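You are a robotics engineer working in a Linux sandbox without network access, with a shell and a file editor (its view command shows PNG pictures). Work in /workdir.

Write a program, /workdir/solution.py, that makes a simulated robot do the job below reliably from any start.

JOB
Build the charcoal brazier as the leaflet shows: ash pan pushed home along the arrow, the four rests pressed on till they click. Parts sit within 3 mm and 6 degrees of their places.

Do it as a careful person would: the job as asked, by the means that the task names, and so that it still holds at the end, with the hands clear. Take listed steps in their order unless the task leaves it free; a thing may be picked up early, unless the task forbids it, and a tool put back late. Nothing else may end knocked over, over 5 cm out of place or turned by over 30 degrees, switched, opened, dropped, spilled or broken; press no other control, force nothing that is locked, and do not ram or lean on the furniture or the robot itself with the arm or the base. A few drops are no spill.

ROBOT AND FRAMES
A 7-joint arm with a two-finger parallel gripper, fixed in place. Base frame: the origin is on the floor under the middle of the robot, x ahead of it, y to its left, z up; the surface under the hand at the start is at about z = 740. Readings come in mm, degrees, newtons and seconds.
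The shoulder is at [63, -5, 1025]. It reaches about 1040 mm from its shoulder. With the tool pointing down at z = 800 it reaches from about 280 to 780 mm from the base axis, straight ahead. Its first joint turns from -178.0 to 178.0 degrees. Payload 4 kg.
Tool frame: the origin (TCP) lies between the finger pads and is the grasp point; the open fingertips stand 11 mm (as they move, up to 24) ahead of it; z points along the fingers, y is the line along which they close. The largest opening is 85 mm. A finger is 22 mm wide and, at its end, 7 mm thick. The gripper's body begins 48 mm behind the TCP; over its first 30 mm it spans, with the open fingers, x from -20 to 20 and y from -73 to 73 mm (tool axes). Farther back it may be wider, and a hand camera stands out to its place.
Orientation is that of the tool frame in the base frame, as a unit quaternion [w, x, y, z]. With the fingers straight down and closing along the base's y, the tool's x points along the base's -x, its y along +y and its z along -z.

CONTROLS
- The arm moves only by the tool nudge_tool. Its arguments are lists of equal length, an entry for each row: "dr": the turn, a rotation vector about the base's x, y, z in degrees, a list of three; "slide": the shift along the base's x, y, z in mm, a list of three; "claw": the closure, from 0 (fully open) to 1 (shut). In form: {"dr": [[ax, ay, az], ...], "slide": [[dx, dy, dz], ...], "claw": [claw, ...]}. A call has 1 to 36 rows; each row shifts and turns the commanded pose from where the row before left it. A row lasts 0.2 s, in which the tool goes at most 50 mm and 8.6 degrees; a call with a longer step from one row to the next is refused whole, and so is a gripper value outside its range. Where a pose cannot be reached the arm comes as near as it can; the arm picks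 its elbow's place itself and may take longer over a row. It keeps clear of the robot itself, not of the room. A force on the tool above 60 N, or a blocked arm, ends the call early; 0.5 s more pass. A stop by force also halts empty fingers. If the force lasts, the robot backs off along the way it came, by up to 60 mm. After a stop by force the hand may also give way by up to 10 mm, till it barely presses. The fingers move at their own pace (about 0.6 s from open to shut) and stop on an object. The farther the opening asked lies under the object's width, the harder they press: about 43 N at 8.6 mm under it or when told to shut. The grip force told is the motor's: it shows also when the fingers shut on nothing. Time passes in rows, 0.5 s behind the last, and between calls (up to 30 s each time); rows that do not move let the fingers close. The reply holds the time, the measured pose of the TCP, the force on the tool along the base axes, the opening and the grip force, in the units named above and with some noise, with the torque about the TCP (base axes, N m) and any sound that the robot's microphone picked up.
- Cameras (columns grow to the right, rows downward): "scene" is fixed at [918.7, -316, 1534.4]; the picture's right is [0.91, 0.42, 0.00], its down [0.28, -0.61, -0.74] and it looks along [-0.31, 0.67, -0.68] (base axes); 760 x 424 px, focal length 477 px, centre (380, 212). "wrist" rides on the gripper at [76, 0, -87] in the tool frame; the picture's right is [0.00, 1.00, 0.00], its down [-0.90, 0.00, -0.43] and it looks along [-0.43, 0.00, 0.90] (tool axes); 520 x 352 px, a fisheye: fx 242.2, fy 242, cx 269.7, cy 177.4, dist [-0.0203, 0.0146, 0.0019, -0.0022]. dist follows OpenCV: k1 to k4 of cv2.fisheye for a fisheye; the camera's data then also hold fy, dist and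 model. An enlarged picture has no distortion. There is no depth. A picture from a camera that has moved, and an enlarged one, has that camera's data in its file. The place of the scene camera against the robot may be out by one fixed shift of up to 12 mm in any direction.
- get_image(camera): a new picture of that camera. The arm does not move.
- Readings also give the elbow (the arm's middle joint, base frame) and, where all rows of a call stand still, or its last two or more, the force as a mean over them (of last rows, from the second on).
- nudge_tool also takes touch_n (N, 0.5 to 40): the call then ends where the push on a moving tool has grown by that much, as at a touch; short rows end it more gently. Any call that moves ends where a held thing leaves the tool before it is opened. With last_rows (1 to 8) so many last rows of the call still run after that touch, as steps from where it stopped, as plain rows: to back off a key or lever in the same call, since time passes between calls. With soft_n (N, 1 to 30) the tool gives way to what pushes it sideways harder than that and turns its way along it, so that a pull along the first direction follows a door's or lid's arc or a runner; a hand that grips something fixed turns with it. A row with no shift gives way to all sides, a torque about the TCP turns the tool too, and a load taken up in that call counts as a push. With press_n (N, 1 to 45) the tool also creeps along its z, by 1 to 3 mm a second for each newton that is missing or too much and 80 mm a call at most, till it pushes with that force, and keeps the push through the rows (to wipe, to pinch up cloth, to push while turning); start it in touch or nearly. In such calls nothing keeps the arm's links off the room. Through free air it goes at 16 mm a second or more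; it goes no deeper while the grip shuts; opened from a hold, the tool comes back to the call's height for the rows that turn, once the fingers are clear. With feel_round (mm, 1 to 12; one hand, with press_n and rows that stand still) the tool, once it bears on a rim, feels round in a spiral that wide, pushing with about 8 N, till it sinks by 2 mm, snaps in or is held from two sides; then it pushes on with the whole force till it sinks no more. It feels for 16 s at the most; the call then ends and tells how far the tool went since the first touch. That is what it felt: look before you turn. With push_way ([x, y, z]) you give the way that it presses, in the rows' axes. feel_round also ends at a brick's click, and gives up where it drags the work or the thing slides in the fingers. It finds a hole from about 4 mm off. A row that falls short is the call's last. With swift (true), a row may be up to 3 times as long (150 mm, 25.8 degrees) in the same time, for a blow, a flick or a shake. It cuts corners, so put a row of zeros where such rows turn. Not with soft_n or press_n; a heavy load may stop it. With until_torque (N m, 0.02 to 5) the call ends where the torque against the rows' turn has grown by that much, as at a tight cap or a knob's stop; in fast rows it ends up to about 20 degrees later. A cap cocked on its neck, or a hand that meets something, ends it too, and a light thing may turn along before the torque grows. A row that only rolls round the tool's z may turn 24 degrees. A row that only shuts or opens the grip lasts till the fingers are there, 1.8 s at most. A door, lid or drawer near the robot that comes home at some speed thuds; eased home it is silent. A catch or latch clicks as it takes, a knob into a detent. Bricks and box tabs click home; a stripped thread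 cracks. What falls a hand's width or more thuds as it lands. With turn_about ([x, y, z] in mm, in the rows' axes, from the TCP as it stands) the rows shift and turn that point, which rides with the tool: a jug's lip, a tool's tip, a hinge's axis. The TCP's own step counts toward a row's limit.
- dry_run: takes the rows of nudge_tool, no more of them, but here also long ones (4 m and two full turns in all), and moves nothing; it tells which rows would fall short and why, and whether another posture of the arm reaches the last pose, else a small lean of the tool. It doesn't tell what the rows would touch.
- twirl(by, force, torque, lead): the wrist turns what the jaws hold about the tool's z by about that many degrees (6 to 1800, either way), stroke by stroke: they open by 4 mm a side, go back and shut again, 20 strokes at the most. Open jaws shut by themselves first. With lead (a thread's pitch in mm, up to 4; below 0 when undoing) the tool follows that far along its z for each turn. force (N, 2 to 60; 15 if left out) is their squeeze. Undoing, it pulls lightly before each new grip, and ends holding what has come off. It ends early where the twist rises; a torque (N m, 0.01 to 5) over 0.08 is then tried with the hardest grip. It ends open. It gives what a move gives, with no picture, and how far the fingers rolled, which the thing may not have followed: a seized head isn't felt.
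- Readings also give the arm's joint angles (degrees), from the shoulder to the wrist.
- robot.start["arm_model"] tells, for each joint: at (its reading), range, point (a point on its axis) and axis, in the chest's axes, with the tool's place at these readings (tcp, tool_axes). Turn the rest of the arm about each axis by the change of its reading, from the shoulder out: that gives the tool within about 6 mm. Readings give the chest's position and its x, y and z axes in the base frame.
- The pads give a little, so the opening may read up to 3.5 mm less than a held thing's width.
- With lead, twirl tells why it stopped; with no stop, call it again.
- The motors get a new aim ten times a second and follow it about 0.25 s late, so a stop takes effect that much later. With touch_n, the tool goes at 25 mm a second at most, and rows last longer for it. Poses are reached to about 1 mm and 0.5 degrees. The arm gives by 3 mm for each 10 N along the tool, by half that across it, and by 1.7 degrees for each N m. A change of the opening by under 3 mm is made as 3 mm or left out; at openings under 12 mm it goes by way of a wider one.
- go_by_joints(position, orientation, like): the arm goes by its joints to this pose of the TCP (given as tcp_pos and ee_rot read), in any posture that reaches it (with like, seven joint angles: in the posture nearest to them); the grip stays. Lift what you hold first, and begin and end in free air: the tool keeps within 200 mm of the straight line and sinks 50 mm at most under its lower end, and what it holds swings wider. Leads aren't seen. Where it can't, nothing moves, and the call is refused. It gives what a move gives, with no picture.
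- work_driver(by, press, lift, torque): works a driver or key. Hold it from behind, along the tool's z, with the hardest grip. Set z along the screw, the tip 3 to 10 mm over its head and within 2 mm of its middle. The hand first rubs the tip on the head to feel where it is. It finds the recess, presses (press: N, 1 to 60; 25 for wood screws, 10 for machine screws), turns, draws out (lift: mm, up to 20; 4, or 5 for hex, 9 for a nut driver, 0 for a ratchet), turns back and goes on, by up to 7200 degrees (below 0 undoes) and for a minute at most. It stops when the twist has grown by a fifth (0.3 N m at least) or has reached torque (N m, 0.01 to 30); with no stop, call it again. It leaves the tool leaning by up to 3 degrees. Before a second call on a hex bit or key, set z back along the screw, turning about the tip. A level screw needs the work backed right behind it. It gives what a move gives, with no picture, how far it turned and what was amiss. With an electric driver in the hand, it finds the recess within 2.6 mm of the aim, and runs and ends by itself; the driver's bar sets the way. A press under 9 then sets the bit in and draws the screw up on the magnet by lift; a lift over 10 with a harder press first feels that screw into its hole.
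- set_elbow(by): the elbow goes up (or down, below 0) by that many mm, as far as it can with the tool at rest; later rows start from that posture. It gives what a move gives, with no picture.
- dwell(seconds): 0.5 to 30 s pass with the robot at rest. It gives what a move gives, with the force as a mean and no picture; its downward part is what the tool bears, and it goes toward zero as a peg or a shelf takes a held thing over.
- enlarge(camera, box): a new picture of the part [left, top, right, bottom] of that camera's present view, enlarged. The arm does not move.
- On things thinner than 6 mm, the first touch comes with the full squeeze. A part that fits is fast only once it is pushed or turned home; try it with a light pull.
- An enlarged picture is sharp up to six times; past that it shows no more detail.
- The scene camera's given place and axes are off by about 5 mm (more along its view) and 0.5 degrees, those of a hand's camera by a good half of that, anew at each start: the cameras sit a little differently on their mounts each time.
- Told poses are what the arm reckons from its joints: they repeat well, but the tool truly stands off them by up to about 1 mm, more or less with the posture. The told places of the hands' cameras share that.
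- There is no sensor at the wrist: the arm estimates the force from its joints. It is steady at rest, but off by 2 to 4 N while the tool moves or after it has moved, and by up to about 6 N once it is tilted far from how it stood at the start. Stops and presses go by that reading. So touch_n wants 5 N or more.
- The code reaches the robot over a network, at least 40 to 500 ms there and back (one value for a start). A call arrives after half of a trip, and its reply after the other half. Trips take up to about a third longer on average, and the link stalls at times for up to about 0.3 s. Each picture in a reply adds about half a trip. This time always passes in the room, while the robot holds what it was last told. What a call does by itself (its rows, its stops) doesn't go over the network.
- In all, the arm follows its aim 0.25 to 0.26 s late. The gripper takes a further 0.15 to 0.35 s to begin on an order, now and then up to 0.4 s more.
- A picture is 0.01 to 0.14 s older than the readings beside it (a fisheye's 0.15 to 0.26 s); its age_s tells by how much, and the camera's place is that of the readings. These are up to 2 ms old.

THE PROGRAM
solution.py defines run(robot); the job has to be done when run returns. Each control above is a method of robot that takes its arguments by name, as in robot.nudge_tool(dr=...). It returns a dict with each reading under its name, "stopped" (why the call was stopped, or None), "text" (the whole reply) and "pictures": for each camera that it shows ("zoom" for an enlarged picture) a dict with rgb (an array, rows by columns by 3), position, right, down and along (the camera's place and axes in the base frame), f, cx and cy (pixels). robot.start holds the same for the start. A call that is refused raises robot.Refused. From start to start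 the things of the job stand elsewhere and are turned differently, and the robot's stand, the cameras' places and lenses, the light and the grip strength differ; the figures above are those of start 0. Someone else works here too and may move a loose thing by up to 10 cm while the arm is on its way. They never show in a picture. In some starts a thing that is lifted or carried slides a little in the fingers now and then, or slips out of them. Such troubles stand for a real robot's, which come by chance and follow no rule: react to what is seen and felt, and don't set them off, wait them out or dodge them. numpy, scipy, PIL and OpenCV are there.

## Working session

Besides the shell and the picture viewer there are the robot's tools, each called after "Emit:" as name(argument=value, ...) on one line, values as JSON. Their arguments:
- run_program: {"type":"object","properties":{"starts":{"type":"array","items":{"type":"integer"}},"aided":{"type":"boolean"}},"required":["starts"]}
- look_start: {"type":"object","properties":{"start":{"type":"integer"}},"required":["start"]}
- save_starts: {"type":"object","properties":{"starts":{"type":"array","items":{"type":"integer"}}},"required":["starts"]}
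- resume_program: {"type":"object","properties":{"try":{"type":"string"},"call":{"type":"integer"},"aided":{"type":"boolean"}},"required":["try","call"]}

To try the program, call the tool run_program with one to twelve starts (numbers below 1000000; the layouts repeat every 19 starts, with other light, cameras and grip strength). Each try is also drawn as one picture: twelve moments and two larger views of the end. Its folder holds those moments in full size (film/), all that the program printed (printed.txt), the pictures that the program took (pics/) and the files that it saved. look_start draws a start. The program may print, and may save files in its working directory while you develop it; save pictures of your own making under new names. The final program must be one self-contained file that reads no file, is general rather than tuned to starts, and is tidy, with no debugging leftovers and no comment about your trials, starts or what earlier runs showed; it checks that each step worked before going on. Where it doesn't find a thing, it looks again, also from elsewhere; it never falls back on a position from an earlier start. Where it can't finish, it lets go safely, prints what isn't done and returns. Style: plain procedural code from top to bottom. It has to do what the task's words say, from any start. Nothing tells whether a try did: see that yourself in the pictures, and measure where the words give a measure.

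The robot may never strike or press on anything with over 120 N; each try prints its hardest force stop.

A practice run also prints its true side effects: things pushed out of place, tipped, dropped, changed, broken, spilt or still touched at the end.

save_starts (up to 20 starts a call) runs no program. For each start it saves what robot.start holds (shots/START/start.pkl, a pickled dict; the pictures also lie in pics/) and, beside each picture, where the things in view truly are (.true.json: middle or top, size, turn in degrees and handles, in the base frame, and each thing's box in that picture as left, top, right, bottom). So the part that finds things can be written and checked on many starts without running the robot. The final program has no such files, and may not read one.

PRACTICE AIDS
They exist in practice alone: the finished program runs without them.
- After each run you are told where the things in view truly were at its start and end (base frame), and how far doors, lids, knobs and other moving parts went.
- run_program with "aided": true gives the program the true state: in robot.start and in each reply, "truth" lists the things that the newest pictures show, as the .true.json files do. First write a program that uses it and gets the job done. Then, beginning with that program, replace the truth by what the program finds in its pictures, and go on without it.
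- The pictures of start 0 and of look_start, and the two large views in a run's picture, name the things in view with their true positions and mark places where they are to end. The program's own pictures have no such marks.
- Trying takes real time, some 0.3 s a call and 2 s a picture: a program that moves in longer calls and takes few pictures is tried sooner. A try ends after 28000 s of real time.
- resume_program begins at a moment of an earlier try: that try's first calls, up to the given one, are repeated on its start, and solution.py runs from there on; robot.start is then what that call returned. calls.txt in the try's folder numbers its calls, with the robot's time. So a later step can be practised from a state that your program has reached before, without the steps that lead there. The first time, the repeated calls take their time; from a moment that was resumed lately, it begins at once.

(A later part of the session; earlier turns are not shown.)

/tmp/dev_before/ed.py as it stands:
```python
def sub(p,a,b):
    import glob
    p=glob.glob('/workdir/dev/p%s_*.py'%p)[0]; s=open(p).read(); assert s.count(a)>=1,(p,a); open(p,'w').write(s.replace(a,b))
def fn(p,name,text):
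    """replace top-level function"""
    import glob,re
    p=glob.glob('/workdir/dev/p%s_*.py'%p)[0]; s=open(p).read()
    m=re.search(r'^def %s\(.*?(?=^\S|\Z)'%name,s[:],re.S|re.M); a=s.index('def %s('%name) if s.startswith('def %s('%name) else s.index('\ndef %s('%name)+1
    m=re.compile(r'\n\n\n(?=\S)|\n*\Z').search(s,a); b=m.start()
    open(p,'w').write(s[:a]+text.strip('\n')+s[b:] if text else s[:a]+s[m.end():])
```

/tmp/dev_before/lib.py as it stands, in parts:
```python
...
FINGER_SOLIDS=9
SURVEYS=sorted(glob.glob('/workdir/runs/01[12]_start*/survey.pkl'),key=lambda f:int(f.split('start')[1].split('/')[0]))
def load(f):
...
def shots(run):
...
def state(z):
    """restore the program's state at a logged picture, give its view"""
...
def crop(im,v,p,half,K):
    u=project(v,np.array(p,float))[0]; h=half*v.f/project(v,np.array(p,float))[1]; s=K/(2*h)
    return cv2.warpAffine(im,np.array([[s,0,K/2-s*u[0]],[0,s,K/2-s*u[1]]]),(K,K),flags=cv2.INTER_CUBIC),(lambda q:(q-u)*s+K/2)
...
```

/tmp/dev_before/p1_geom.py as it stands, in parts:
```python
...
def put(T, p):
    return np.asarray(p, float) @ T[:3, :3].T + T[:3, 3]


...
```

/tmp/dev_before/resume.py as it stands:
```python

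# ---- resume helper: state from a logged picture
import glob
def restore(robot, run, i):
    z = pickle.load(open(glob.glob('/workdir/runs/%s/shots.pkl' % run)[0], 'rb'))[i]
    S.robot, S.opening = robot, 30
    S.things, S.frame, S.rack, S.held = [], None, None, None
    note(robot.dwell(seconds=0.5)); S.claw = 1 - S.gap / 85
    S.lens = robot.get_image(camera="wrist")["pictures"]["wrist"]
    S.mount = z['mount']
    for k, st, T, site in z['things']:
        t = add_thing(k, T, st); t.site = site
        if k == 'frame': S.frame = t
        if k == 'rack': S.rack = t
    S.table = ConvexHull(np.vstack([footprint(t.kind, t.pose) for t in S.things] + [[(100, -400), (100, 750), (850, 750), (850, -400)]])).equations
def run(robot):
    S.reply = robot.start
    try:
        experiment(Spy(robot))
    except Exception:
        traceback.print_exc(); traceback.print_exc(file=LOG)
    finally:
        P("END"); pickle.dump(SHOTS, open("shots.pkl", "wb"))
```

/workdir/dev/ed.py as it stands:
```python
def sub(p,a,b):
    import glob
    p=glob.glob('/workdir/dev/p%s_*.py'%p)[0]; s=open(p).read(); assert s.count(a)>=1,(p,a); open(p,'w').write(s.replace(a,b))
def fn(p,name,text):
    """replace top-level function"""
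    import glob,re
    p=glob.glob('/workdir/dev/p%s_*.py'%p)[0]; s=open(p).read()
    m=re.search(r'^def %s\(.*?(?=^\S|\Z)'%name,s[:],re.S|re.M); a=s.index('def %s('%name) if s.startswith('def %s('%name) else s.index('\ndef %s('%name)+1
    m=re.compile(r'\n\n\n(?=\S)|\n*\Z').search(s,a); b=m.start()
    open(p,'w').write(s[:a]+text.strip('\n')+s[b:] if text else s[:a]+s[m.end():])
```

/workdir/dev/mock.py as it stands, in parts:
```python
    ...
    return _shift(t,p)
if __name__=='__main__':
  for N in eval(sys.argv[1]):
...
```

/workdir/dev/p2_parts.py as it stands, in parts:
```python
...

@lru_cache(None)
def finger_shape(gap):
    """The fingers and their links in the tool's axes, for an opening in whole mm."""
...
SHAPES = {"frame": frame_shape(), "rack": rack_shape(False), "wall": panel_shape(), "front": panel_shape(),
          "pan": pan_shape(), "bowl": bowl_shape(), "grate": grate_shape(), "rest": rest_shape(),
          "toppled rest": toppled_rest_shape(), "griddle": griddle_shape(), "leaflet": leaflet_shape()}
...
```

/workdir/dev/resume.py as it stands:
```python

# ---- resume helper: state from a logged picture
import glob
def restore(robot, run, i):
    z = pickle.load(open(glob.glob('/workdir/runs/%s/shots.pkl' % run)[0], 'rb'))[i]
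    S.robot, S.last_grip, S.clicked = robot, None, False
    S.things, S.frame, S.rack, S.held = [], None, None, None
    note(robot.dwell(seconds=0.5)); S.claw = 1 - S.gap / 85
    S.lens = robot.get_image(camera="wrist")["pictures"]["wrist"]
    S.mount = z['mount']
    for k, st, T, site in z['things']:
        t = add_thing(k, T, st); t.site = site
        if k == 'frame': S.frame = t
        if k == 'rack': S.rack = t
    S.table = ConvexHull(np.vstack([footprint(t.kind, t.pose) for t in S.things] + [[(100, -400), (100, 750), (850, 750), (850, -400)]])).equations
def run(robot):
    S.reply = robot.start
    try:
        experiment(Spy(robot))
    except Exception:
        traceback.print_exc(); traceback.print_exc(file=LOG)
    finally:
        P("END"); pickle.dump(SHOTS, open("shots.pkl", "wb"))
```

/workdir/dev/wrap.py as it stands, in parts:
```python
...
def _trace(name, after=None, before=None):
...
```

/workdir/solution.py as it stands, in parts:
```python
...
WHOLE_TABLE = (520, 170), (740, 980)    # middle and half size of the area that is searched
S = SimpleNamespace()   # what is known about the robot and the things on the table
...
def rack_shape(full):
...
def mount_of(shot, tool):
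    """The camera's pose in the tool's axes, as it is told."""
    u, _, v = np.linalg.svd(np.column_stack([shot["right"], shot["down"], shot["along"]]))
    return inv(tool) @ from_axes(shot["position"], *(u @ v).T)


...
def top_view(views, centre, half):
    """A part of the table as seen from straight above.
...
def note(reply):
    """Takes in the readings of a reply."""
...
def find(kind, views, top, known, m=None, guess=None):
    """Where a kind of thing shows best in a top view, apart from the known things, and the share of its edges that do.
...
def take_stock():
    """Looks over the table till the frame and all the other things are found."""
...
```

Emit:
run_program(starts=[57,58,59,60,61,62,63,64,65,66,67,68], aided=true)

```text
start 57: the program ran to its end; ended at 484 s after 317 calls; force stops 0; side effects: brazier rest3 was dropped, not set down; brazier griddle was dropped, not set down; brazier rest0 was dropped, not set down; picture: runs/029_start57/film.png
truly, at the start (base frame, mm): brazier frame middle [604.0, 405.0, 803.0], turned -129.0 degrees; brazier front middle [236.0, 419.0, 793.0], turned -45.0 degrees; brazier wall middle [264.0, 448.0, 793.0], turned -45.0 degrees; brazier wall middle [295.0, 479.0, 793.0], turned -45.0 degrees; brazier wall middle [323.0, 507.0, 793.0], turned -45.0 degrees; ash pan middle [436.0, 265.0, 757.0], turned -163.0 degrees; fire bowl middle [486.0, 707.0, 775.0], turned 108.0 degrees; fire grate middle [675.0, 38.0, 756.0], turned 53.0 degrees; round griddle middle [761.0, 220.0, 760.0], turned -64.0 degrees; griddle rest middle [279.0, 682.0, 755.0], turned 168.0 degrees; griddle rest middle [228.0, 644.0, 755.0], turned -14.0 degrees; griddle rest middle [434.0, 497.0, 755.0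], turned -117.0 degrees; griddle rest middle [558.0, 94.0, 755.0], turned 9.0 degrees
truly, at the end (base frame, mm): brazier frame middle [619.0, 356.0, 803.0], turned -100.0 degrees; brazier front middle [236.0, 419.0, 793.0], turned -45.0 degrees; brazier wall middle [693.0, 344.0, 803.0], turned -99.0 degrees; brazier wall middle [468.0, 435.0, 741.0], turned 171.0 degrees; brazier wall middle [324.0, 508.0, 793.0], turned -45.0 degrees; ash pan middle [436.0, 265.0, 757.0], turned -163.0 degrees; fire bowl middle [620.0, 356.0, 836.0], turned 81.0 degrees; fire grate middle [619.0, 356.0, 820.0], turned 81.0 degrees; round griddle middle [826.0, 157.0, 760.0], turned -65.0 degrees; griddle rest middle [579.0, 525.0, 753.0], turned -45.0 degrees; griddle rest middle [229.0, 644.0, 755.0], turned -10.0 degrees; griddle rest middle [557.0, 442.0, 868.0], turned -147.0 degrees; griddle rest middle [730.0, 264.0, 753.0], turned 73.0 degrees

start 58: the program ran to its end; ended at 375 s after 242 calls; force stops 0; side effects: brazier left was dropped, not set down; brazier right was dropped, not set down; brazier front was dropped, not set down; brazier back was dropped, not set down; picture: runs/029_start58/film.png
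truly, at the start (base frame, mm): brazier frame middle [500.0, 496.0, 803.0], turned 46.0 degrees; brazier front middle [165.0, 419.0, 793.0], turned -45.0 degrees; brazier wall middle [193.0, 448.0, 793.0], turned -45.0 degrees; brazier wall middle [224.0, 479.0, 793.0], turned -45.0 degrees; brazier wall middle [252.0, 507.0, 793.0], turned -45.0 degrees; ash pan middle [574.0, 278.0, 757.0], turned -27.0 degrees; fire bowl middle [443.0, 768.0, 775.0], turned -105.0 degrees; fire grate middle [363.0, 348.0, 756.0], turned 12.0 degrees; round griddle middle [782.0, 129.0, 760.0], turned -65.0 degrees; griddle rest middle [44.0, 633.0, 755.0], turned -123.0 degrees; griddle rest middle [201.0, 736.0, 755.0], turned 22.0 degrees; griddle rest middle [336.0, 570.0, 755.0], turned -48.0 degrees; griddle rest middle [558.0, 78.0, 755.0], turned -67.0 degrees
truly, at the end (base frame, mm): brazier frame middle [469.0, 492.0, 803.0], turned 21.0 degrees; brazier front middle [432.0, 476.0, 779.0], turned -151.0 degrees; brazier wall middle [443.0, 563.0, 803.0], turned -160.0 degrees; brazier wall middle [340.0, 497.0, 762.0], turned -57.0 degrees; ash pan middle [524.0, 403.0, 773.0], turned 54.0 degrees; fire bowl middle [470.0, 494.0, 836.0], turned -159.0 degrees; fire grate middle [361.0, 344.0, 756.0], turned 9.0 degrees; round griddle middle [782.0, 129.0, 760.0], turned -65.0 degrees; griddle rest middle [44.0, 633.0, 755.0], turned -123.0 degrees; griddle rest middle [201.0, 736.0, 755.0], turned 22.0 degrees; griddle rest middle [313.0, 578.0, 755.0], turned -48.0 degrees; griddle rest middle [558.0, 78.0, 755.0], turned -67.0 degrees; charcoal brazier leaflet middle [850.0, 492.0, 873.0], turned -41.0 degrees

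start 59: the program ran to its end; ended at 387 s after 263 calls; force stops 0; side effects: none; picture: runs/029_start59/film.png
truly, at the start (base frame, mm): brazier frame middle [573.0, 303.0, 803.0], turned 22.0 degrees; brazier front middle [200.0, 313.0, 793.0], turned -45.0 degrees; brazier wall middle [228.0, 342.0, 793.0], turned -45.0 degrees; brazier wall middle [259.0, 373.0, 793.0], turned -45.0 degrees; brazier wall middle [287.0, 401.0, 793.0], turned -45.0 degrees; ash pan middle [436.0, 161.0, 757.0], turned 53.0 degrees; fire bowl middle [446.0, 548.0, 775.0], turned 119.0 degrees; fire grate middle [680.0, -112.0, 756.0], turned 18.0 degrees; round griddle middle [750.0, 106.0, 760.0], turned 51.0 degrees; griddle rest middle [295.0, 465.0, 755.0], turned 132.0 degrees; griddle rest middle [157.0, 429.0, 755.0], turned 122.0 degrees; griddle rest middle [242.0, 569.0, 755.0], turned -110.0 degrees; griddle rest middle [495.0, 52.0, 755.0], turned -125.0 degrees
truly, at the end (base frame, mm): brazier frame middle [573.0, 303.0, 803.0], turned 22.0 degrees; brazier front middle [200.0, 313.0, 793.0], turned -45.0 degrees; brazier wall middle [287.0, 401.0, 793.0], turned -45.0 degrees; ash pan middle [436.0, 161.0, 757.0], turned 53.0 degrees; fire bowl middle [573.0, 303.0, 836.0], turned 22.0 degrees; fire grate middle [680.0, -107.0, 756.0], turned 18.0 degrees; round griddle middle [575.0, 301.0, 892.0], turned 22.0 degrees; griddle rest middle [295.0, 469.0, 755.0], turned 134.0 degrees; griddle rest middle [159.0, 430.0, 755.0], turned 125.0 degrees; griddle rest middle [614.0, 400.0, 868.0], turned -113.0 degrees; griddle rest middle [525.0, 143.0, 755.0], turned -149.0 degrees; charcoal brazier leaflet middle [882.0, 342.0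, 873.0], turned -44.0 degrees

start 60: the program ran to its end; ended at 532 s after 334 calls; force stops 0; side effects: brazier rest2 on the floor; brazier back was dropped, not set down; brazier rest1 was dropped, not set down; brazier rest2 was dropped, not set down; picture: runs/029_start60/film.png
truly, at the start (base frame, mm): brazier frame middle [542.0, 452.0, 803.0], turned -62.0 degrees; brazier front middle [200.0, 455.0, 793.0], turned -45.0 degrees; brazier wall middle [228.0, 483.0, 793.0], turned -45.0 degrees; brazier wall middle [259.0, 514.0, 793.0], turned -45.0 degrees; brazier wall middle [287.0, 542.0, 793.0], turned -45.0 degrees; ash pan middle [372.0, 308.0, 757.0], turned -104.0 degrees; fire bowl middle [470.0, 704.0, 775.0], turned 47.0 degrees; fire grate middle [575.0, 121.0, 756.0], turned 54.0 degrees; round griddle middle [744.0, 255.0, 760.0], turned -151.0 degrees; griddle rest middle [357.0, 564.0, 755.0], turned 38.0 degrees; griddle rest middle [86.0, 639.0, 755.0], turned 154.0 degrees; griddle rest middle [309.0, 424.0, 755.0], turned 78.0 degrees; griddle rest middle [788.0, 75.0, 755.0], turned -135.0 degrees
truly, at the end (base frame, mm): brazier frame middle [575.0, 424.0, 803.0], turned -99.0 degrees; brazier front middle [200.0, 455.0, 793.0], turned -45.0 degrees; brazier wall middle [649.0, 413.0, 803.0], turned -99.0 degrees; brazier wall middle [439.0, 517.0, 741.0], turned -105.0 degrees; brazier wall middle [287.0, 542.0, 793.0], turned -45.0 degrees; ash pan middle [372.0, 308.0, 757.0], turned -104.0 degrees; fire bowl middle [575.0, 425.0, 836.0], turned -99.0 degrees; fire grate middle [571.0, 124.0, 756.0], turned 55.0 degrees; round griddle middle [744.0, 255.0, 760.0], turned -152.0 degrees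; griddle rest middle [509.0, 494.0, 867.0], turned -66.0 degrees; griddle rest middle [660.0, 487.0, 868.0], turned -144.0 degrees; charcoal brazier leaflet middle [851.0, 506.0, 873.0], turned -46.0 degrees

start 61: the program did not end by itself; ended at 63 s after 25 calls; force stops 0; side effects: none; picture: runs/029_start61/film.png
truly, at the start (base frame, mm): brazier frame middle [540.0, 381.0, 803.0], turned 49.0 degrees; brazier front middle [200.0, 384.0, 793.0], turned -45.0 degrees; brazier wall middle [228.0, 412.0, 793.0], turned -45.0 degrees; brazier wall middle [259.0, 443.0, 793.0], turned -45.0 degrees; brazier wall middle [287.0, 472.0, 793.0], turned -45.0 degrees; ash pan middle [427.0, 224.0, 757.0], turned 137.0 degrees; fire bowl middle [469.0, 655.0, 775.0], turned -115.0 degrees; fire grate middle [547.0, 86.0, 756.0], turned -1.0 degrees; round griddle middle [776.0, 133.0, 760.0], turned -137.0 degrees; griddle rest middle [362.0, 302.0, 755.0], turned -127.0 degrees; griddle rest middle [131.0, 476.0, 755.0], turned -144.0 degrees; griddle rest middle [71.0, 662.0, 755.0], turned 82.0 degrees; griddle rest middle [716.0, -37.0, 755.0], turned 88.0 degrees
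truly, at the end (base frame, mm): brazier frame middle [540.0, 381.0, 803.0], turned 49.0 degrees; brazier front middle [200.0, 384.0, 793.0], turned -45.0 degrees; brazier wall middle [228.0, 412.0, 793.0], turned -45.0 degrees; brazier wall middle [259.0, 443.0, 793.0], turned -45.0 degrees; brazier wall middle [287.0, 472.0, 793.0], turned -45.0 degrees; ash pan middle [427.0, 224.0, 757.0], turned 137.0 degrees; fire bowl middle [469.0, 655.0, 775.0], turned -115.0 degrees; fire grate middle [547.0, 86.0, 756.0], turned -1.0 degrees; round griddle middle [776.0, 133.0, 760.0], turned -137.0 degrees; griddle rest middle [362.0, 302.0, 755.0], turned -127.0 degrees; griddle rest middle [131.0, 476.0, 755.0], turned -144.0 degrees; griddle rest middle [71.0, 662.0, 755.0], turned 82.0 degrees; griddle rest middle [716.0, -37.0, 755.0], turned 88.0 degrees

start 62: the program ran to its end; ended at 336 s after 195 calls; force stops 0; side effects: brazier bowl was dropped, not set down; brazier back was dropped, not set down; brazier front was dropped, not set down; brazier pan was dropped, not set down; picture: runs/029_start62/film.png
truly, at the start (base frame, mm): brazier frame middle [665.0, 15.0, 803.0], turned -101.0 degrees; brazier front middle [413.0, 280.0, 793.0], turned -90.0 degrees; brazier wall middle [453.0, 280.0, 793.0], turned -90.0 degrees; brazier wall middle [497.0, 280.0, 793.0], turned -90.0 degrees; brazier wall middle [537.0, 280.0, 793.0], turned -90.0 degrees; ash pan middle [459.0, -98.0, 757.0], turned -15.0 degrees; fire bowl middle [839.0, 336.0, 775.0], turned -178.0 degrees; fire grate middle [469.0, -302.0, 756.0], turned -87.0 degrees; round griddle middle [650.0, -367.0, 760.0], turned -169.0 degrees; griddle rest middle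 [427.0, 446.0, 755.0], turned 102.0 degrees; griddle rest middle [495.0, 474.0, 755.0], turned 152.0 degrees; griddle rest middle [633.0, 197.0, 755.0], turned -49.0 degrees; griddle rest middle [408.0, -434.0, 755.0], turned 88.0 degrees
truly, at the end (base frame, mm): brazier frame middle [665.0, 15.0, 803.0], turned -101.0 degrees; brazier front middle [590.0, 48.0, 803.0], turned -94.0 degrees; brazier wall middle [739.0, 0.0, 803.0], turned -101.0 degrees; brazier wall middle [699.0, 136.0, 752.0], turned -178.0 degrees; brazier wall middle [533.0, 281.0, 793.0], turned -90.0 degrees; ash pan middle [459.0, -98.0, 757.0], turned -17.0 degrees; fire bowl middle [787.0, 325.0, 775.0], turned 162.0 degrees; fire grate middle [469.0, -302.0, 756.0], turned -87.0 degrees; round griddle middle [650.0, -367.0, 760.0], turned -169.0 degrees; griddle rest middle [427.0, 446.0, 755.0], turned 102.0 degrees; griddle rest middle [495.0, 474.0, 755.0], turned 152.0 degrees; griddle rest middle [633.0, 198.0, 755.0], turned -46.0 degrees; griddle rest middle [408.0, -434.0, 755.0], turned 88.0 degrees; charcoal brazier leaflet middle [932.0, -164.0, 873.0], turned -94.0 degrees

start 63: the program ran to its end; ended at 440 s after 221 calls; force stops 0; side effects: brazier back was dropped, not set down; brazier front was dropped, not set down; brazier pan was dropped, not set down; picture: runs/029_start63/film.png
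truly, at the start (base frame, mm): brazier frame middle [582.0, 363.0, 803.0], turned -49.0 degrees; brazier front middle [200.0, 384.0, 793.0], turned -45.0 degrees; brazier wall middle [228.0, 412.0, 793.0], turned -45.0 degrees; brazier wall middle [259.0, 443.0, 793.0], turned -45.0 degrees; brazier wall middle [287.0, 472.0, 793.0], turned -45.0 degrees; ash pan middle [456.0, 216.0, 757.0], turned 32.0 degrees; fire bowl middle [451.0, 628.0, 775.0], turned 135.0 degrees; fire grate middle [655.0, -41.0, 756.0], turned 178.0 degrees; round griddle middle [755.0, 154.0, 760.0], turned -22.0 degrees; griddle rest middle [438.0, 405.0, 755.0], turned -111.0 degrees; griddle rest middle [307.0, 772.0, 755.0], turned -74.0 degrees; griddle rest middle [145.0, 579.0, 755.0], turned 147.0 degrees; griddle rest middle [565.0, 95.0, 755.0], turned -79.0 degrees
truly, at the end (base frame, mm): brazier frame middle [539.0, 391.0, 803.0], turned -19.0 degrees; brazier front middle [212.0, 371.0, 793.0], turned -45.0 degrees; brazier wall middle [521.0, 424.0, 775.0], turned -175.0 degrees; brazier wall middle [441.0, 450.0, 758.0], turned -80.0 degrees; brazier wall middle [321.0, 520.0, 744.0], turned -45.0 degrees; ash pan middle [459.0, 216.0, 757.0], turned 29.0 degrees; fire bowl middle [539.0, 392.0, 836.0], turned 161.0 degrees; fire grate middle [655.0, -41.0, 756.0], turned 178.0 degrees; round griddle middle [755.0, 154.0, 760.0], turned -22.0 degrees; griddle rest middle [386.0, 439.0, 755.0], turned -103.0 degrees; griddle rest middle [307.0, 772.0, 755.0], turned -74.0 degrees; griddle rest middle [145.0, 579.0, 755.0], turned 147.0 degrees; griddle rest middle [565.0, 95.0, 755.0], turned -79.0 degrees; charcoal brazier leaflet middle [824.0, 439.0, 873.0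], turned -47.0 degrees

start 64: the program ran to its end; ended at 310 s after 199 calls; force stops 0; side effects: none; picture: runs/029_start64/film.png
truly, at the start (base frame, mm): brazier frame middle [507.0, 187.0, 803.0], turned 131.0 degrees; brazier front middle [271.0, 243.0, 793.0], turned -45.0 degrees; brazier wall middle [299.0, 271.0, 793.0], turned -45.0 degrees; brazier wall middle [330.0, 302.0, 793.0], turned -45.0 degrees; brazier wall middle [358.0, 330.0, 793.0], turned -45.0 degrees; ash pan middle [660.0, 42.0, 757.0], turned -46.0 degrees; fire bowl middle [547.0, 457.0, 775.0], turned -44.0 degrees; fire grate middle [773.0, -245.0, 756.0], turned 50.0 degrees; round griddle middle [869.0, -96.0, 760.0], turned -52.0 degrees; griddle rest middle [395.0, 479.0, 755.0], turned -150.0 degrees; griddle rest middle [361.0, 398.0, 755.0], turned 54.0 degrees; griddle rest middle [306.0, 472.0, 755.0], turned -26.0 degrees; griddle rest middle [689.0, -62.0, 755.0], turned 59.0 degrees; charcoal brazier leaflet middle [878.0, 274.0, 873.0], turned -35.0 degrees
truly, at the end (base frame, mm): brazier frame middle [479.0, 153.0, 803.0], turned 135.0 degrees; brazier front middle [533.0, 206.0, 805.0], turned -45.0 degrees; brazier wall middle [331.0, 295.0, 793.0], turned -45.0 degrees; brazier wall middle [331.0, 323.0, 804.0], turned -45.0 degrees; brazier wall middle [425.0, 100.0, 803.0], turned -45.0 degrees; ash pan middle [479.0, 169.0, 784.0], turned 135.0 degrees; fire bowl middle [463.0, 142.0, 839.0], turned -45.0 degrees; fire grate middle [773.0, -245.0, 756.0], turned 50.0 degrees; round griddle middle [869.0, -96.0, 760.0], turned -52.0 degrees; griddle rest middle [395.0, 479.0, 755.0], turned -150.0 degrees; griddle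 rest middle [361.0, 398.0, 755.0], turned 54.0 degrees; griddle rest middle [306.0, 472.0, 755.0], turned -26.0 degrees; griddle rest middle [689.0, -62.0, 755.0], turned 59.0 degrees

start 65: the program ran to its end; ended at 807 s after 450 calls; force stops 0; side effects: brazier grate was dropped, not set down; brazier griddle was dropped, not set down; brazier rest1 was dropped, not set down; picture: runs/029_start65/film.png
truly, at the start (base frame, mm): brazier frame middle [514.0, 303.0, 803.0], turned -40.0 degrees; brazier front middle [200.0, 313.0, 793.0], turned -45.0 degrees; brazier wall middle [228.0, 342.0, 793.0], turned -45.0 degrees; brazier wall middle [259.0, 373.0, 793.0], turned -45.0 degrees; brazier wall middle [287.0, 401.0, 793.0], turned -45.0 degrees; ash pan middle [545.0, 66.0, 757.0], turned -42.0 degrees; fire bowl middle [378.0, 576.0, 775.0], turned 38.0 degrees; fire grate middle [606.0, -47.0, 756.0], turned -61.0 degrees; round griddle middle [801.0, 14.0, 760.0], turned 145.0 degrees; griddle rest middle [450.0, 463.0, 755.0], turned -36.0 degrees; griddle rest middle [418.0, 176.0, 755.0], turned -67.0 degrees; griddle rest middle [113.0, 537.0, 755.0], turned 126.0 degrees; griddle rest middle [647.0, -150.0, 755.0], turned 141.0 degrees
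truly, at the end (base frame, mm): brazier frame middle [514.0, 303.0, 803.0], turned -40.0 degrees; brazier front middle [200.0, 313.0, 793.0], turned -45.0 degrees; brazier wall middle [563.0, 360.0, 803.0], turned -40.0 degrees; brazier wall middle [410.0, 420.0, 758.0], turned 28.0 degrees; brazier wall middle [287.0, 400.0, 793.0], turned -45.0 degrees; ash pan middle [545.0, 66.0, 757.0], turned -42.0 degrees; fire bowl middle [378.0, 576.0, 775.0], turned 38.0 degrees; fire grate middle [517.0, 299.0, 774.0], turned -40.0 degrees; round griddle middle [787.0, 23.0, 760.0], turned 144.0 degrees; griddle rest middle [523.0, 198.0, 868.0], turned -89.0 degrees; griddle rest middle [354.0, 494.0, 806.0], turned 130.0 degrees; griddle rest middle [409.0, 294.0, 868.0], turned 130.0 degrees; charcoal brazier leaflet middle [866.0, 331.0, 873.0], turned -52.0 degrees

start 66: the program ran to its end; ended at 282 s after 188 calls; force stops 0; side effects: none; picture: runs/029_start66/film.png
truly, at the start (base frame, mm): brazier frame middle [610.0, -64.0, 803.0], turned -79.0 degrees; brazier front middle [363.0, 180.0, 793.0], turned -90.0 degrees; brazier wall middle [403.0, 180.0, 793.0], turned -90.0 degrees; brazier wall middle [447.0, 180.0, 793.0], turned -90.0 degrees; brazier wall middle [487.0, 180.0, 793.0], turned -90.0 degrees; ash pan middle [408.0, -121.0, 757.0], turned 92.0 degrees; fire bowl middle [716.0, 150.0, 775.0], turned 3.0 degrees; fire grate middle [472.0, -247.0, 756.0], turned -89.0 degrees; round griddle middle [579.0, -414.0, 760.0], turned 173.0 degrees; griddle rest middle [604.0, 335.0, 755.0], turned -41.0 degrees; griddle rest middle [570.0, 143.0, 755.0], turned 32.0 degrees; griddle rest middle [504.0, 349.0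, 755.0], turned -125.0 degrees; griddle rest middle [412.0, -514.0, 755.0], turned 155.0 degrees
truly, at the end (base frame, mm): brazier frame middle [609.0, -64.0, 803.0], turned -79.0 degrees; brazier front middle [441.0, 141.0, 769.0], turned -112.0 degrees; brazier wall middle [682.0, -48.0, 803.0], turned -79.0 degrees; brazier wall middle [594.0, 10.0, 803.0], turned -168.0 degrees; brazier wall middle [624.0, -138.0, 803.0], turned -169.0 degrees; ash pan middle [589.0, -76.0, 793.0], turned -64.0 degrees; fire bowl middle [744.0, -1.0, 795.0], turned -105.0 degrees; fire grate middle [472.0, -247.0, 756.0], turned -89.0 degrees; round griddle middle [579.0, -414.0, 760.0], turned 173.0 degrees; griddle rest middle [604.0, 335.0, 755.0], turned -41.0 degrees; griddle rest middle [570.0, 143.0, 755.0], turned 32.0 degrees; griddle rest middle [504.0, 349.0, 755.0], turned -125.0 degrees; griddle rest middle [412.0, -514.0, 755.0], turned 155.0 degrees; charcoal brazier leaflet middle [881.0, -294.0, 873.0], turned -93.0 degrees

start 67: the program ran to its end; ended at 216 s after 108 calls; force stops 0; side effects: brazier back is still touched; picture: runs/029_start67/film.png
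truly, at the start (base frame, mm): brazier frame middle [404.0, 259.0, 803.0], turned -144.0 degrees; brazier front middle [200.0, 384.0, 793.0], turned -45.0 degrees; brazier wall middle [229.0, 412.0, 793.0], turned -45.0 degrees; brazier wall middle [259.0, 443.0, 793.0], turned -45.0 degrees; brazier wall middle [288.0, 472.0, 793.0], turned -45.0 degrees; ash pan middle [632.0, 339.0, 757.0], turned -97.0 degrees; fire bowl middle [477.0, 549.0, 775.0], turned -156.0 degrees; fire grate middle [553.0, 41.0, 756.0], turned -43.0 degrees; round griddle middle [788.0, 104.0, 760.0], turned 3.0 degrees; griddle rest middle [193.0, 574.0, 755.0], turned 50.0 degrees; griddle rest middle [323.0, 704.0, 755.0], turned -150.0 degrees; griddle rest middle [87.0, 497.0, 755.0], turned -174.0 degrees; griddle rest middle [601.0, 165.0, 755.0], turned -167.0 degrees
truly, at the end (base frame, mm): brazier frame middle [492.0, 212.0, 803.0], turned -145.0 degrees; brazier front middle [200.0, 384.0, 793.0], turned -45.0 degrees; brazier wall middle [535.0, 151.0, 803.0], turned -145.0 degrees; brazier wall middle [255.0, 445.0, 795.0], turned -45.0 degrees; brazier wall middle [288.0, 472.0, 793.0], turned -45.0 degrees; ash pan middle [632.0, 339.0, 757.0], turned -97.0 degrees; fire bowl middle [477.0, 549.0, 775.0], turned -156.0 degrees; fire grate middle [553.0, 41.0, 756.0], turned -43.0 degrees; round griddle middle [788.0, 104.0, 760.0], turned 3.0 degrees; griddle rest middle [193.0, 574.0, 755.0], turned 50.0 degrees; griddle rest middle [323.0, 704.0, 755.0], turned -150.0 degrees; griddle rest middle [87.0, 497.0, 755.0], turned -174.0 degrees; griddle rest middle [644.0, 141.0, 755.0], turned -167.0 degrees
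Traceback (most recent call last):
  File "solution.py", line 1685, in gauge
    try: _gauge(view)
         ~~~~~~^^^^^^
  File "solution.py", line 1297, in gauge
    view = view or picture(put(T, m.bounds))
                   ~~~~~~~^^^^^^^^^^^^^^^^^^
  File "solution.py", line 509, in picture
    note(S.robot.dwell(seconds=0.5))
    ~~~~^^^^^^^^^^^^^^^^^^^^^^^^^^^^
  File "solution.py", line 799, in note
    raise Trouble(f"the {thing.kind} has left the fingers")
<run_path>.Trouble: the wall has left the fingers

During handling of the above exception, another exception occurred:

Traceback (most recent call last):
  File "solution.py", line 1722, in run
    experiment(Spy(robot))
    ~~~~~~~~~~^^^^^^^^^^^^
  File "solution.py", line 1765, in experiment
    if install(kind, site): break
       ~~~~~~~^^^^^^^^^^^^
  File "solution.py", line 1656, in g
    r = f(*a, **k)
  File "solution.py", line 1542, in install
    site = fetch(kind, site)
  File "solution.py", line 1749, in fetch
    r = _fetch(kind, site)
  File "solution.py", line 1524, in fetch
    gauge()
    ~~~~~^^
  File "solution.py", line 1686, in gauge
    finally: P("  gauge", sh(), "moved", six(S.grip @ inv(S.first)), terr(S.held.kind, S.tool @ S.grip), true_grip())
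                                                                          ^^^^^^^^^^^
AttributeError: 'NoneType' object has no attribute 'kind'

start 68: the program ran to its end; ended at 380 s after 249 calls; force stops 0; side effects: none; picture: runs/029_start68/film.png
truly, at the start (base frame, mm): brazier frame middle [600.0, 202.0, 803.0], turned 133.0 degrees; brazier front middle [342.0, 243.0, 793.0], turned -45.0 degrees; brazier wall middle [370.0, 271.0, 793.0], turned -45.0 degrees; brazier wall middle [401.0, 302.0, 793.0], turned -45.0 degrees; brazier wall middle [429.0, 330.0, 793.0], turned -45.0 degrees; ash pan middle [655.0, -10.0, 757.0], turned -41.0 degrees; fire bowl middle [555.0, 480.0, 775.0], turned -139.0 degrees; fire grate middle [815.0, 155.0, 756.0], turned -54.0 degrees; round griddle middle [939.0, -65.0, 760.0], turned 92.0 degrees; griddle rest middle [299.0, 380.0, 755.0], turned 149.0 degrees; griddle rest middle [234.0, 326.0, 755.0], turned 144.0 degrees; griddle rest middle [445.0, 168.0, 755.0], turned 73.0 degrees; griddle rest middle [758.0, -187.0, 755.0], turned 39.0 degrees
truly, at the end (base frame, mm): brazier frame middle [600.0, 127.0, 803.0], turned 177.0 degrees; brazier front middle [593.0, 252.0, 752.0], turned -8.0 degrees; brazier wall middle [597.0, 53.0, 803.0], turned -3.0 degrees; brazier wall middle [490.0, 237.0, 804.0], turned -67.0 degrees; brazier wall middle [431.0, 330.0, 793.0], turned -45.0 degrees; ash pan middle [815.0, 328.0, 757.0], turned -108.0 degrees; fire bowl middle [601.0, 128.0, 836.0], turned 177.0 degrees; fire grate middle [815.0, 155.0, 756.0], turned -54.0 degrees; round griddle middle [939.0, -65.0, 760.0], turned 92.0 degrees; griddle rest middle [299.0, 380.0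, 755.0], turned 149.0 degrees; griddle rest middle [234.0, 326.0, 755.0], turned 144.0 degrees; griddle rest middle [445.0, 168.0, 755.0], turned 73.0 degrees; griddle rest middle [758.0, -187.0, 755.0], turned 39.0 degrees
```

```bash
cd /workdir; ls runs/029_start61; cat runs/029_start61/printed.txt | tail; tail -4 runs/029_start61/calls.txt; cat runs/029_start61/log.txt | cut -c1-150 | tail -20; for d in runs/029_*; do echo $d $(grep -c SABOTAGE $d/log.txt) $(python -c "
import pickle,sys
print([k for k,T,f in pickle.load(open('$d/drops.pkl','rb'))])" 2>/dev/null); done
```

```text
calls.txt
film
film.png
log.txt
pics
printed.txt
solution.py
22 37.5 s nudge_tool
23 38.6 s dwell
24 38.7 s enlarge
25 63.3 s nudge_tool
runs/029_start57 6 ['wall', 'grate', 'rest', 'rest', 'rest', 'griddle']
runs/029_start58 5 ['wall', 'wall', 'wall', 'front', 'pan']
runs/029_start59 3 ['grate', 'rest', 'rest', 'rest']
runs/029_start60 6 ['wall', 'grate', 'rest', 'rest', 'rest', 'griddle']
runs/029_start61 0
runs/029_start62 5 ['wall', 'wall', 'front', 'pan', 'bowl']
runs/029_start63 5 ['wall', 'wall', 'wall', 'front', 'pan']
runs/029_start64 4 ['wall', 'wall', 'pan', 'bowl']
runs/029_start65 5 ['wall', 'grate', 'rest', 'rest', 'griddle']
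runs/029_start66 5 ['wall', 'wall', 'front', 'pan', 'bowl']
runs/029_start67 0
runs/029_start68 4 ['wall', 'wall', 'front', 'pan']
```

```bash
cd /workdir; free -m | head -2; ulimit -a | grep -i "mem\|cpu"; ls runs/029_start61/pics | head -30 | tr '\n' ' '; export OMP_NUM_THREADS=1; cat > /tmp/a.py <<'E'
exec(open('/workdir/dev/lib.py').read())
import resource
mem=lambda: resource.getrusage(0).ru_maxrss//1024
Z=shots('029_start58'); V=[state(z) for z in Z[:5]]; state(Z[9]); print(mem())
t=time.time(); top=top_view(V,*WHOLE_TABLE); find('frame',V,top,[]); print(mem(),time.time()-t)
top=top_view(V,*WHOLE_TABLE)
for k in ["bowl", "griddle", "pan", "rack", "grate", "rest", "leaflet"]:
    T,s=find(k,V,top,[],rack_shape(True) if k=='rack' else None); print(k,round(s,2),mem(),round(time.time()-t,1))
E
python /tmp/a.py; cat dev/p[0-9]_*.py dev/wrap.py dev/resume.py > solution.py; cat >> solution.py <<'E'
def experiment(robot):
    import resource
    S.robot, S.claw, S.last_grip, S.clicked = robot, 1.0, None, False
    S.things, S.frame, S.rack, S.held = [], None, None, None
    note(robot.start); S.lens = robot.start["pictures"]["wrist"]; S.home, S.mount = S.tool, mount_of(S.lens, S.tool)
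    _trace("find", lambda r, k, *a: "%s %.2f mem %d" % (k, r[1], resource.getrusage(0).ru_maxrss // 1024))
    print([(n, resource.getrlimit(getattr(resource, n))) for n in ("RLIMIT_AS", "RLIMIT_DATA", "RLIMIT_CPU")])
    take_stock()
E
```

```text
               total        used        free      shared  buff/cache   available
Mem:            3987         310        3737          13         127        3677
max locked memory           (kbytes, -l) 8192
max memory size             (kbytes, -m) unlimited
cpu time                   (seconds, -t) unlimited
virtual memory              (kbytes, -v) unlimited
000_scene.json 000_scene.png 000_wrist.json 000_wrist.png 003_zoom.json 003_zoom.png 007_zoom.json 007_zoom.png 010_zoom.json 010_zoom.png 014_zoom.json 014_zoom.png 017_zoom.json 017_zoom.png 021_zoom.json 021_zoom.png 025_zoom.json 025_zoom.png 029_zoom.json 029_zoom.png 184
305 3.3194730281829834
bowl 0.84 305 5.7
griddle 0.72 373 7.7
pan 0.8 398 9.9
rack 0.76 478 11.5
grate 0.76 478 12.1
rest 0.8 478 12.3
leaflet 0.98 534 14.8
```

Emit:
run_program(starts=[61], aided=true)

```text
start 61: the program ran to its end; ended at 38 s after 24 calls; force stops 0; side effects: none; picture: runs/030_start61/film.png
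truly, at the start (base frame, mm): brazier frame middle [540.0, 381.0, 803.0], turned 49.0 degrees; brazier front middle [200.0, 384.0, 793.0], turned -45.0 degrees; brazier wall middle [228.0, 412.0, 793.0], turned -45.0 degrees; brazier wall middle [259.0, 443.0, 793.0], turned -45.0 degrees; brazier wall middle [287.0, 472.0, 793.0], turned -45.0 degrees; ash pan middle [427.0, 224.0, 757.0], turned 137.0 degrees; fire bowl middle [469.0, 655.0, 775.0], turned -115.0 degrees; fire grate middle [547.0, 86.0, 756.0], turned -1.0 degrees; round griddle middle [776.0, 133.0, 760.0], turned -137.0 degrees; griddle rest middle [362.0, 302.0, 755.0], turned -127.0 degrees; griddle rest middle [131.0, 476.0, 755.0], turned -144.0 degrees; griddle rest middle [71.0, 662.0, 755.0], turned 82.0 degrees; griddle rest middle [716.0, -37.0, 755.0], turned 88.0 degrees
truly, at the end (base frame, mm): brazier frame middle [540.0, 381.0, 803.0], turned 49.0 degrees; brazier front middle [200.0, 384.0, 793.0], turned -45.0 degrees; brazier wall middle [228.0, 412.0, 793.0], turned -45.0 degrees; brazier wall middle [259.0, 443.0, 793.0], turned -45.0 degrees; brazier wall middle [287.0, 472.0, 793.0], turned -45.0 degrees; ash pan middle [427.0, 224.0, 757.0], turned 137.0 degrees; fire bowl middle [469.0, 655.0, 775.0], turned -115.0 degrees; fire grate middle [547.0, 86.0, 756.0], turned -1.0 degrees; round griddle middle [776.0, 133.0, 760.0], turned -137.0 degrees; griddle rest middle [362.0, 302.0, 755.0], turned -127.0 degrees; griddle rest middle [131.0, 476.0, 755.0], turned -144.0 degrees; griddle rest middle [71.0, 662.0, 755.0], turned 82.0 degrees; griddle rest middle [716.0, -37.0, 755.0], turned 88.0 degrees
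[('RLIMIT_AS', (-1, -1)), ('RLIMIT_DATA', (-1, -1)), ('RLIMIT_CPU', (-1, -1))]
```

```bash
cd /workdir; cut -c1-120 runs/030_start61/log.txt | head -40
```

```text
   18   find frame 0.61 mem 292
   38   find bowl 0.80 mem 292
   38   find griddle 0.77 mem 355
   38   find pan 0.61 mem 390
   38   find rack 0.63 mem 455
   38   find grate 0.70 mem 455
   38   find rest 0.59 mem 455
   38   find rest 0.58 mem 455
   38   find rest 0.61 mem 455
   38   find rest 0.51 mem 455
   38   find leaflet 0.82 mem 517
   38   take_stock 
        frame [ 38.4 612.4] err [-0.1 -0.6 -2. ] yaw 0.1 truetilt 0 esttilt 0.0
        bowl [ 58.  769.5] err [-1.1 -2.5  0. ] yaw 0.1 truetilt 0 esttilt 0.0
        griddle [ 10.6 727.1] err [-1.3  0.4 -0.3] yaw -0.5 truetilt 0 esttilt 0.0
        pan [ 31.5 432. ] err [0.7 0.6 0.5] yaw 0.2 truetilt 0 esttilt 0.0
        rack [ 66.8 464.1] -
        wall [ 64.4 520.3] err [-1.9 -2.9  0. ] yaw 0.1 truetilt 2 esttilt 0.0
        wall [ 65.9 482.7] err [-2.1 -2.2  0. ] yaw 0.1 truetilt 2 esttilt 0.0
        wall [ 67.8 445.6] err [0.6 0.4 0. ] yaw 0.1 truetilt 2 esttilt 0.0
        front [ 69.9 409. ] err [ 0.4  0.1 -0. ] yaw 0.1 truetilt 2 esttilt 0.0
        grate [ 10.  494.2] err [-0.3 -0.   0. ] yaw 0.4 truetilt 0 esttilt 0.0
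        rest [ 44.8 425.1] err [-0.5 -2.3 -1.2] yaw -0.0 truetilt 0 esttilt 0.0
        rest [ -3.3 655.1] err [-2.  -0.2 -1.2] yaw 0.0 truetilt 0 esttilt 0.0
        rest [ 89.1 660.4] err [-0.7 -1.7 -1.2] yaw -0.0 truetilt 0 esttilt 0.0
        rest [ 81.6 479.6] err [-1.2 -1.5 -1.2] yaw 0.0 truetilt 0 esttilt 0.0
        leaflet [ 23.7 986.4] - mount [ 1.7  2.2 -3.8 -0.1  0.3  0.1]
   38 END
```

```bash
cd /workdir; dmesg 2>/dev/null | grep -i "oom\|killed" | tail -3; cat /sys/fs/cgroup/memory.events 2>/dev/null | tr '\n' ' '; export OMP_NUM_THREADS=1; python - <<'E'
exec(open('/workdir/dev/ed.py').read())
sub(3,'''    @lru_cache(None)
    def level(z):''','''    @lru_cache(12)
    def level(z):''')
sub(3,'''    @lru_cache(None)
    def layer(z, what):''','''    @lru_cache(48)
    def layer(z, what):''')
E
python /tmp/a.py | tail -7 | tr '\n' ';'; sed -i 's/finally: P("  gauge"/finally: S.held and P("  gauge"/' dev/wrap.py
cat > dev/drops.py <<'E'
exec(open('/workdir/dev/lib.py').read())
import os
def cases(pattern='029_*'):
    for d in sorted(glob.glob('/workdir/runs/'+pattern)):
        if not os.path.exists(d+'/drops.pkl'): continue
        run=os.path.basename(d); Z=shots(run)
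        for kind,T,first in pickle.load(open(d+'/drops.pkl','rb')):
            before=[a for z in Z[:first] for a in z['truth'] if a['name'].endswith(kind)]
            ts=[a for z in Z[first:first+3] for a in z['truth'] if a['name'].endswith(kind)]
            last=[a for z in Z[max(0,first-12):first] for a in z['truth'] if a['name'].endswith(kind)]
            known=[t for t in Z[first]['things'] if t[0]==kind]
            new=[a for a in ts if not any(np.linalg.norm(put(t[2],(SHAPES[kind].low+SHAPES[kind].high)/2)-a['centre'])<6 for t in known)]
            fresh=[a for a in new if not any(np.linalg.norm(np.subtract(a['centre'],b['centre']))<3 for b in before)]
            a=min(fresh or new,key=lambda a:np.linalg.norm((a['centre']-T[:3,3])[:2])) if new else None
            yield run,kind,T,Z[first:first+3],a
if __name__=='__main__' and sys.argv[0].endswith('drops.py'):
    ims=[]
    for i,(run,kind,T,Z,a) in enumerate(cases()):
        v=state(Z[0])
        if a: print(i,run[-2:],kind,'off %.0f'%np.linalg.norm((a['centre']-T[:3,3])[:2]),'z',a['centre'][2]-740,'tilt',a.get('tilt'),'| fall %.0f'%(T[2,3]-740),end=' ;  ')
        else: print(i,run[-2:],kind,'unseen',end=' ;  ')
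        if i%2: print()
        if a and kind in('wall','front'):
            im,_=crop(v.rgb,v,a['centre'],130,200); cv2.putText(im,str(i),(3,16),0,.6,(0,0,255),2); ims.append(im[...,::-1])
    ims+=[ims[0]*0]*(-len(ims)%7); cv2.imwrite('/tmp/m.png',np.vstack([np.hstack(ims[k:k+7]) for k in range(0,len(ims),7)]))
E
python dev/drops.py
```

```text
bowl 0.84 299 5.9;griddle 0.72 373 8.2;pan 0.8 387 10.5;rack 0.76 408 12.2;grate 0.76 408 12.7;rest 0.8 408 12.9;leaflet 0.98 424 15.5;0 57 wall off 109 z 10.0 tilt 90 | fall 147 ;  1 57 grate off 1 z 80.0 tilt 0 | fall 136 ;  
2 57 rest off 48 z 13.0 tilt 90 | fall 149 ;  3 57 rest off 35 z 13.0 tilt 90 | fall 150 ;  
4 57 rest off 2 z 15.0 tilt 0 | fall 135 ;  5 57 griddle off 8 z 20.0 tilt 0 | fall 161 ;  
6 58 wall off 2 z 63.0 tilt 0 | fall 147 ;  7 58 wall off 64 z 22.0 tilt 62 | fall 146 ;  
8 58 wall off 1 z 63.0 tilt 0 | fall 146 ;  9 58 front off 42 z 63.0 tilt 4 | fall 146 ;  
10 58 pan off 65 z 33.0 tilt 13 | fall 146 ;  11 59 grate off 6 z 16.0 tilt 0 | fall 150 ;  
12 59 rest off 4 z 15.0 tilt 0 | fall 160 ;  13 59 rest off 62 z 15.0 tilt 0 | fall 159 ;  
14 59 rest off 0 z 15.0 tilt 0 | fall 135 ;  15 60 wall off 20 z 1.0 tilt 90 | fall 146 ;  
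16 60 grate off 4 z 16.0 tilt 0 | fall 151 ;  17 60 rest off 185 z 31.0 tilt 90 | fall 150 ;  
18 60 rest off 15 z 127.0 tilt 0 | fall 142 ;  19 60 rest off 404 z -727.0 tilt 90 | fall 160 ;  
20 60 griddle off 1 z 20.0 tilt 0 | fall 153 ;  21 62 wall off 52 z 12.0 tilt 79 | fall 146 ;  
22 62 wall off 1 z 53.0 tilt 3 | fall 138 ;  23 62 front off 19 z 63.0 tilt 4 | fall 146 ;  
24 62 pan off 1 z 17.0 tilt 0 | fall 147 ;  25 62 bowl off 59 z 35.0 tilt 0 | fall 148 ;  
26 63 wall off 53 z 29.0 tilt 94 | fall 145 ;  27 63 wall off 45 z 18.0 tilt 74 | fall 146 ;  
28 63 wall off 60 z 4.0 tilt 89 | fall 147 ;  29 63 front off 18 z 53.0 tilt 5 | fall 146 ;  
30 63 pan off 2 z 17.0 tilt 0 | fall 147 ;  31 64 wall off 62 z 69.0 tilt 26 | fall 147 ;  
32 64 wall off 7 z 53.0 tilt 5 | fall 148 ;  33 64 pan off 19 z 44.0 tilt 7 | fall 144 ;  
34 64 bowl off 51 z 99.0 tilt 37 | fall 145 ;  35 65 wall off 58 z 18.0 tilt 90 | fall 146 ;  
36 65 grate off 5 z 34.0 tilt 0 | fall 146 ;  37 65 rest off 3 z 15.0 tilt 0 | fall 146 ;  
38 65 rest off 93 z 66.0 tilt 0 | fall 145 ;  39 65 griddle off 103 z 20.0 tilt 0 | fall 162 ;  
40 66 wall off 1 z 63.0 tilt 0 | fall 146 ;  41 66 wall off 0 z 63.0 tilt 0 | fall 136 ;  
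42 66 front off 18 z 29.0 tilt 90 | fall 146 ;  43 66 pan off 33 z 53.0 tilt 22 | fall 145 ;  
44 66 bowl off 76 z 55.0 tilt 46 | fall 146 ;  45 68 wall off 5 z 53.0 tilt 5 | fall 138 ;  
46 68 wall off 52 z 64.0 tilt 26 | fall 146 ;  47 68 front off 51 z 12.0 tilt 103 | fall 145 ;  
48 68 pan off 49 z 17.0 tilt 0 | fall 147 ;  
```

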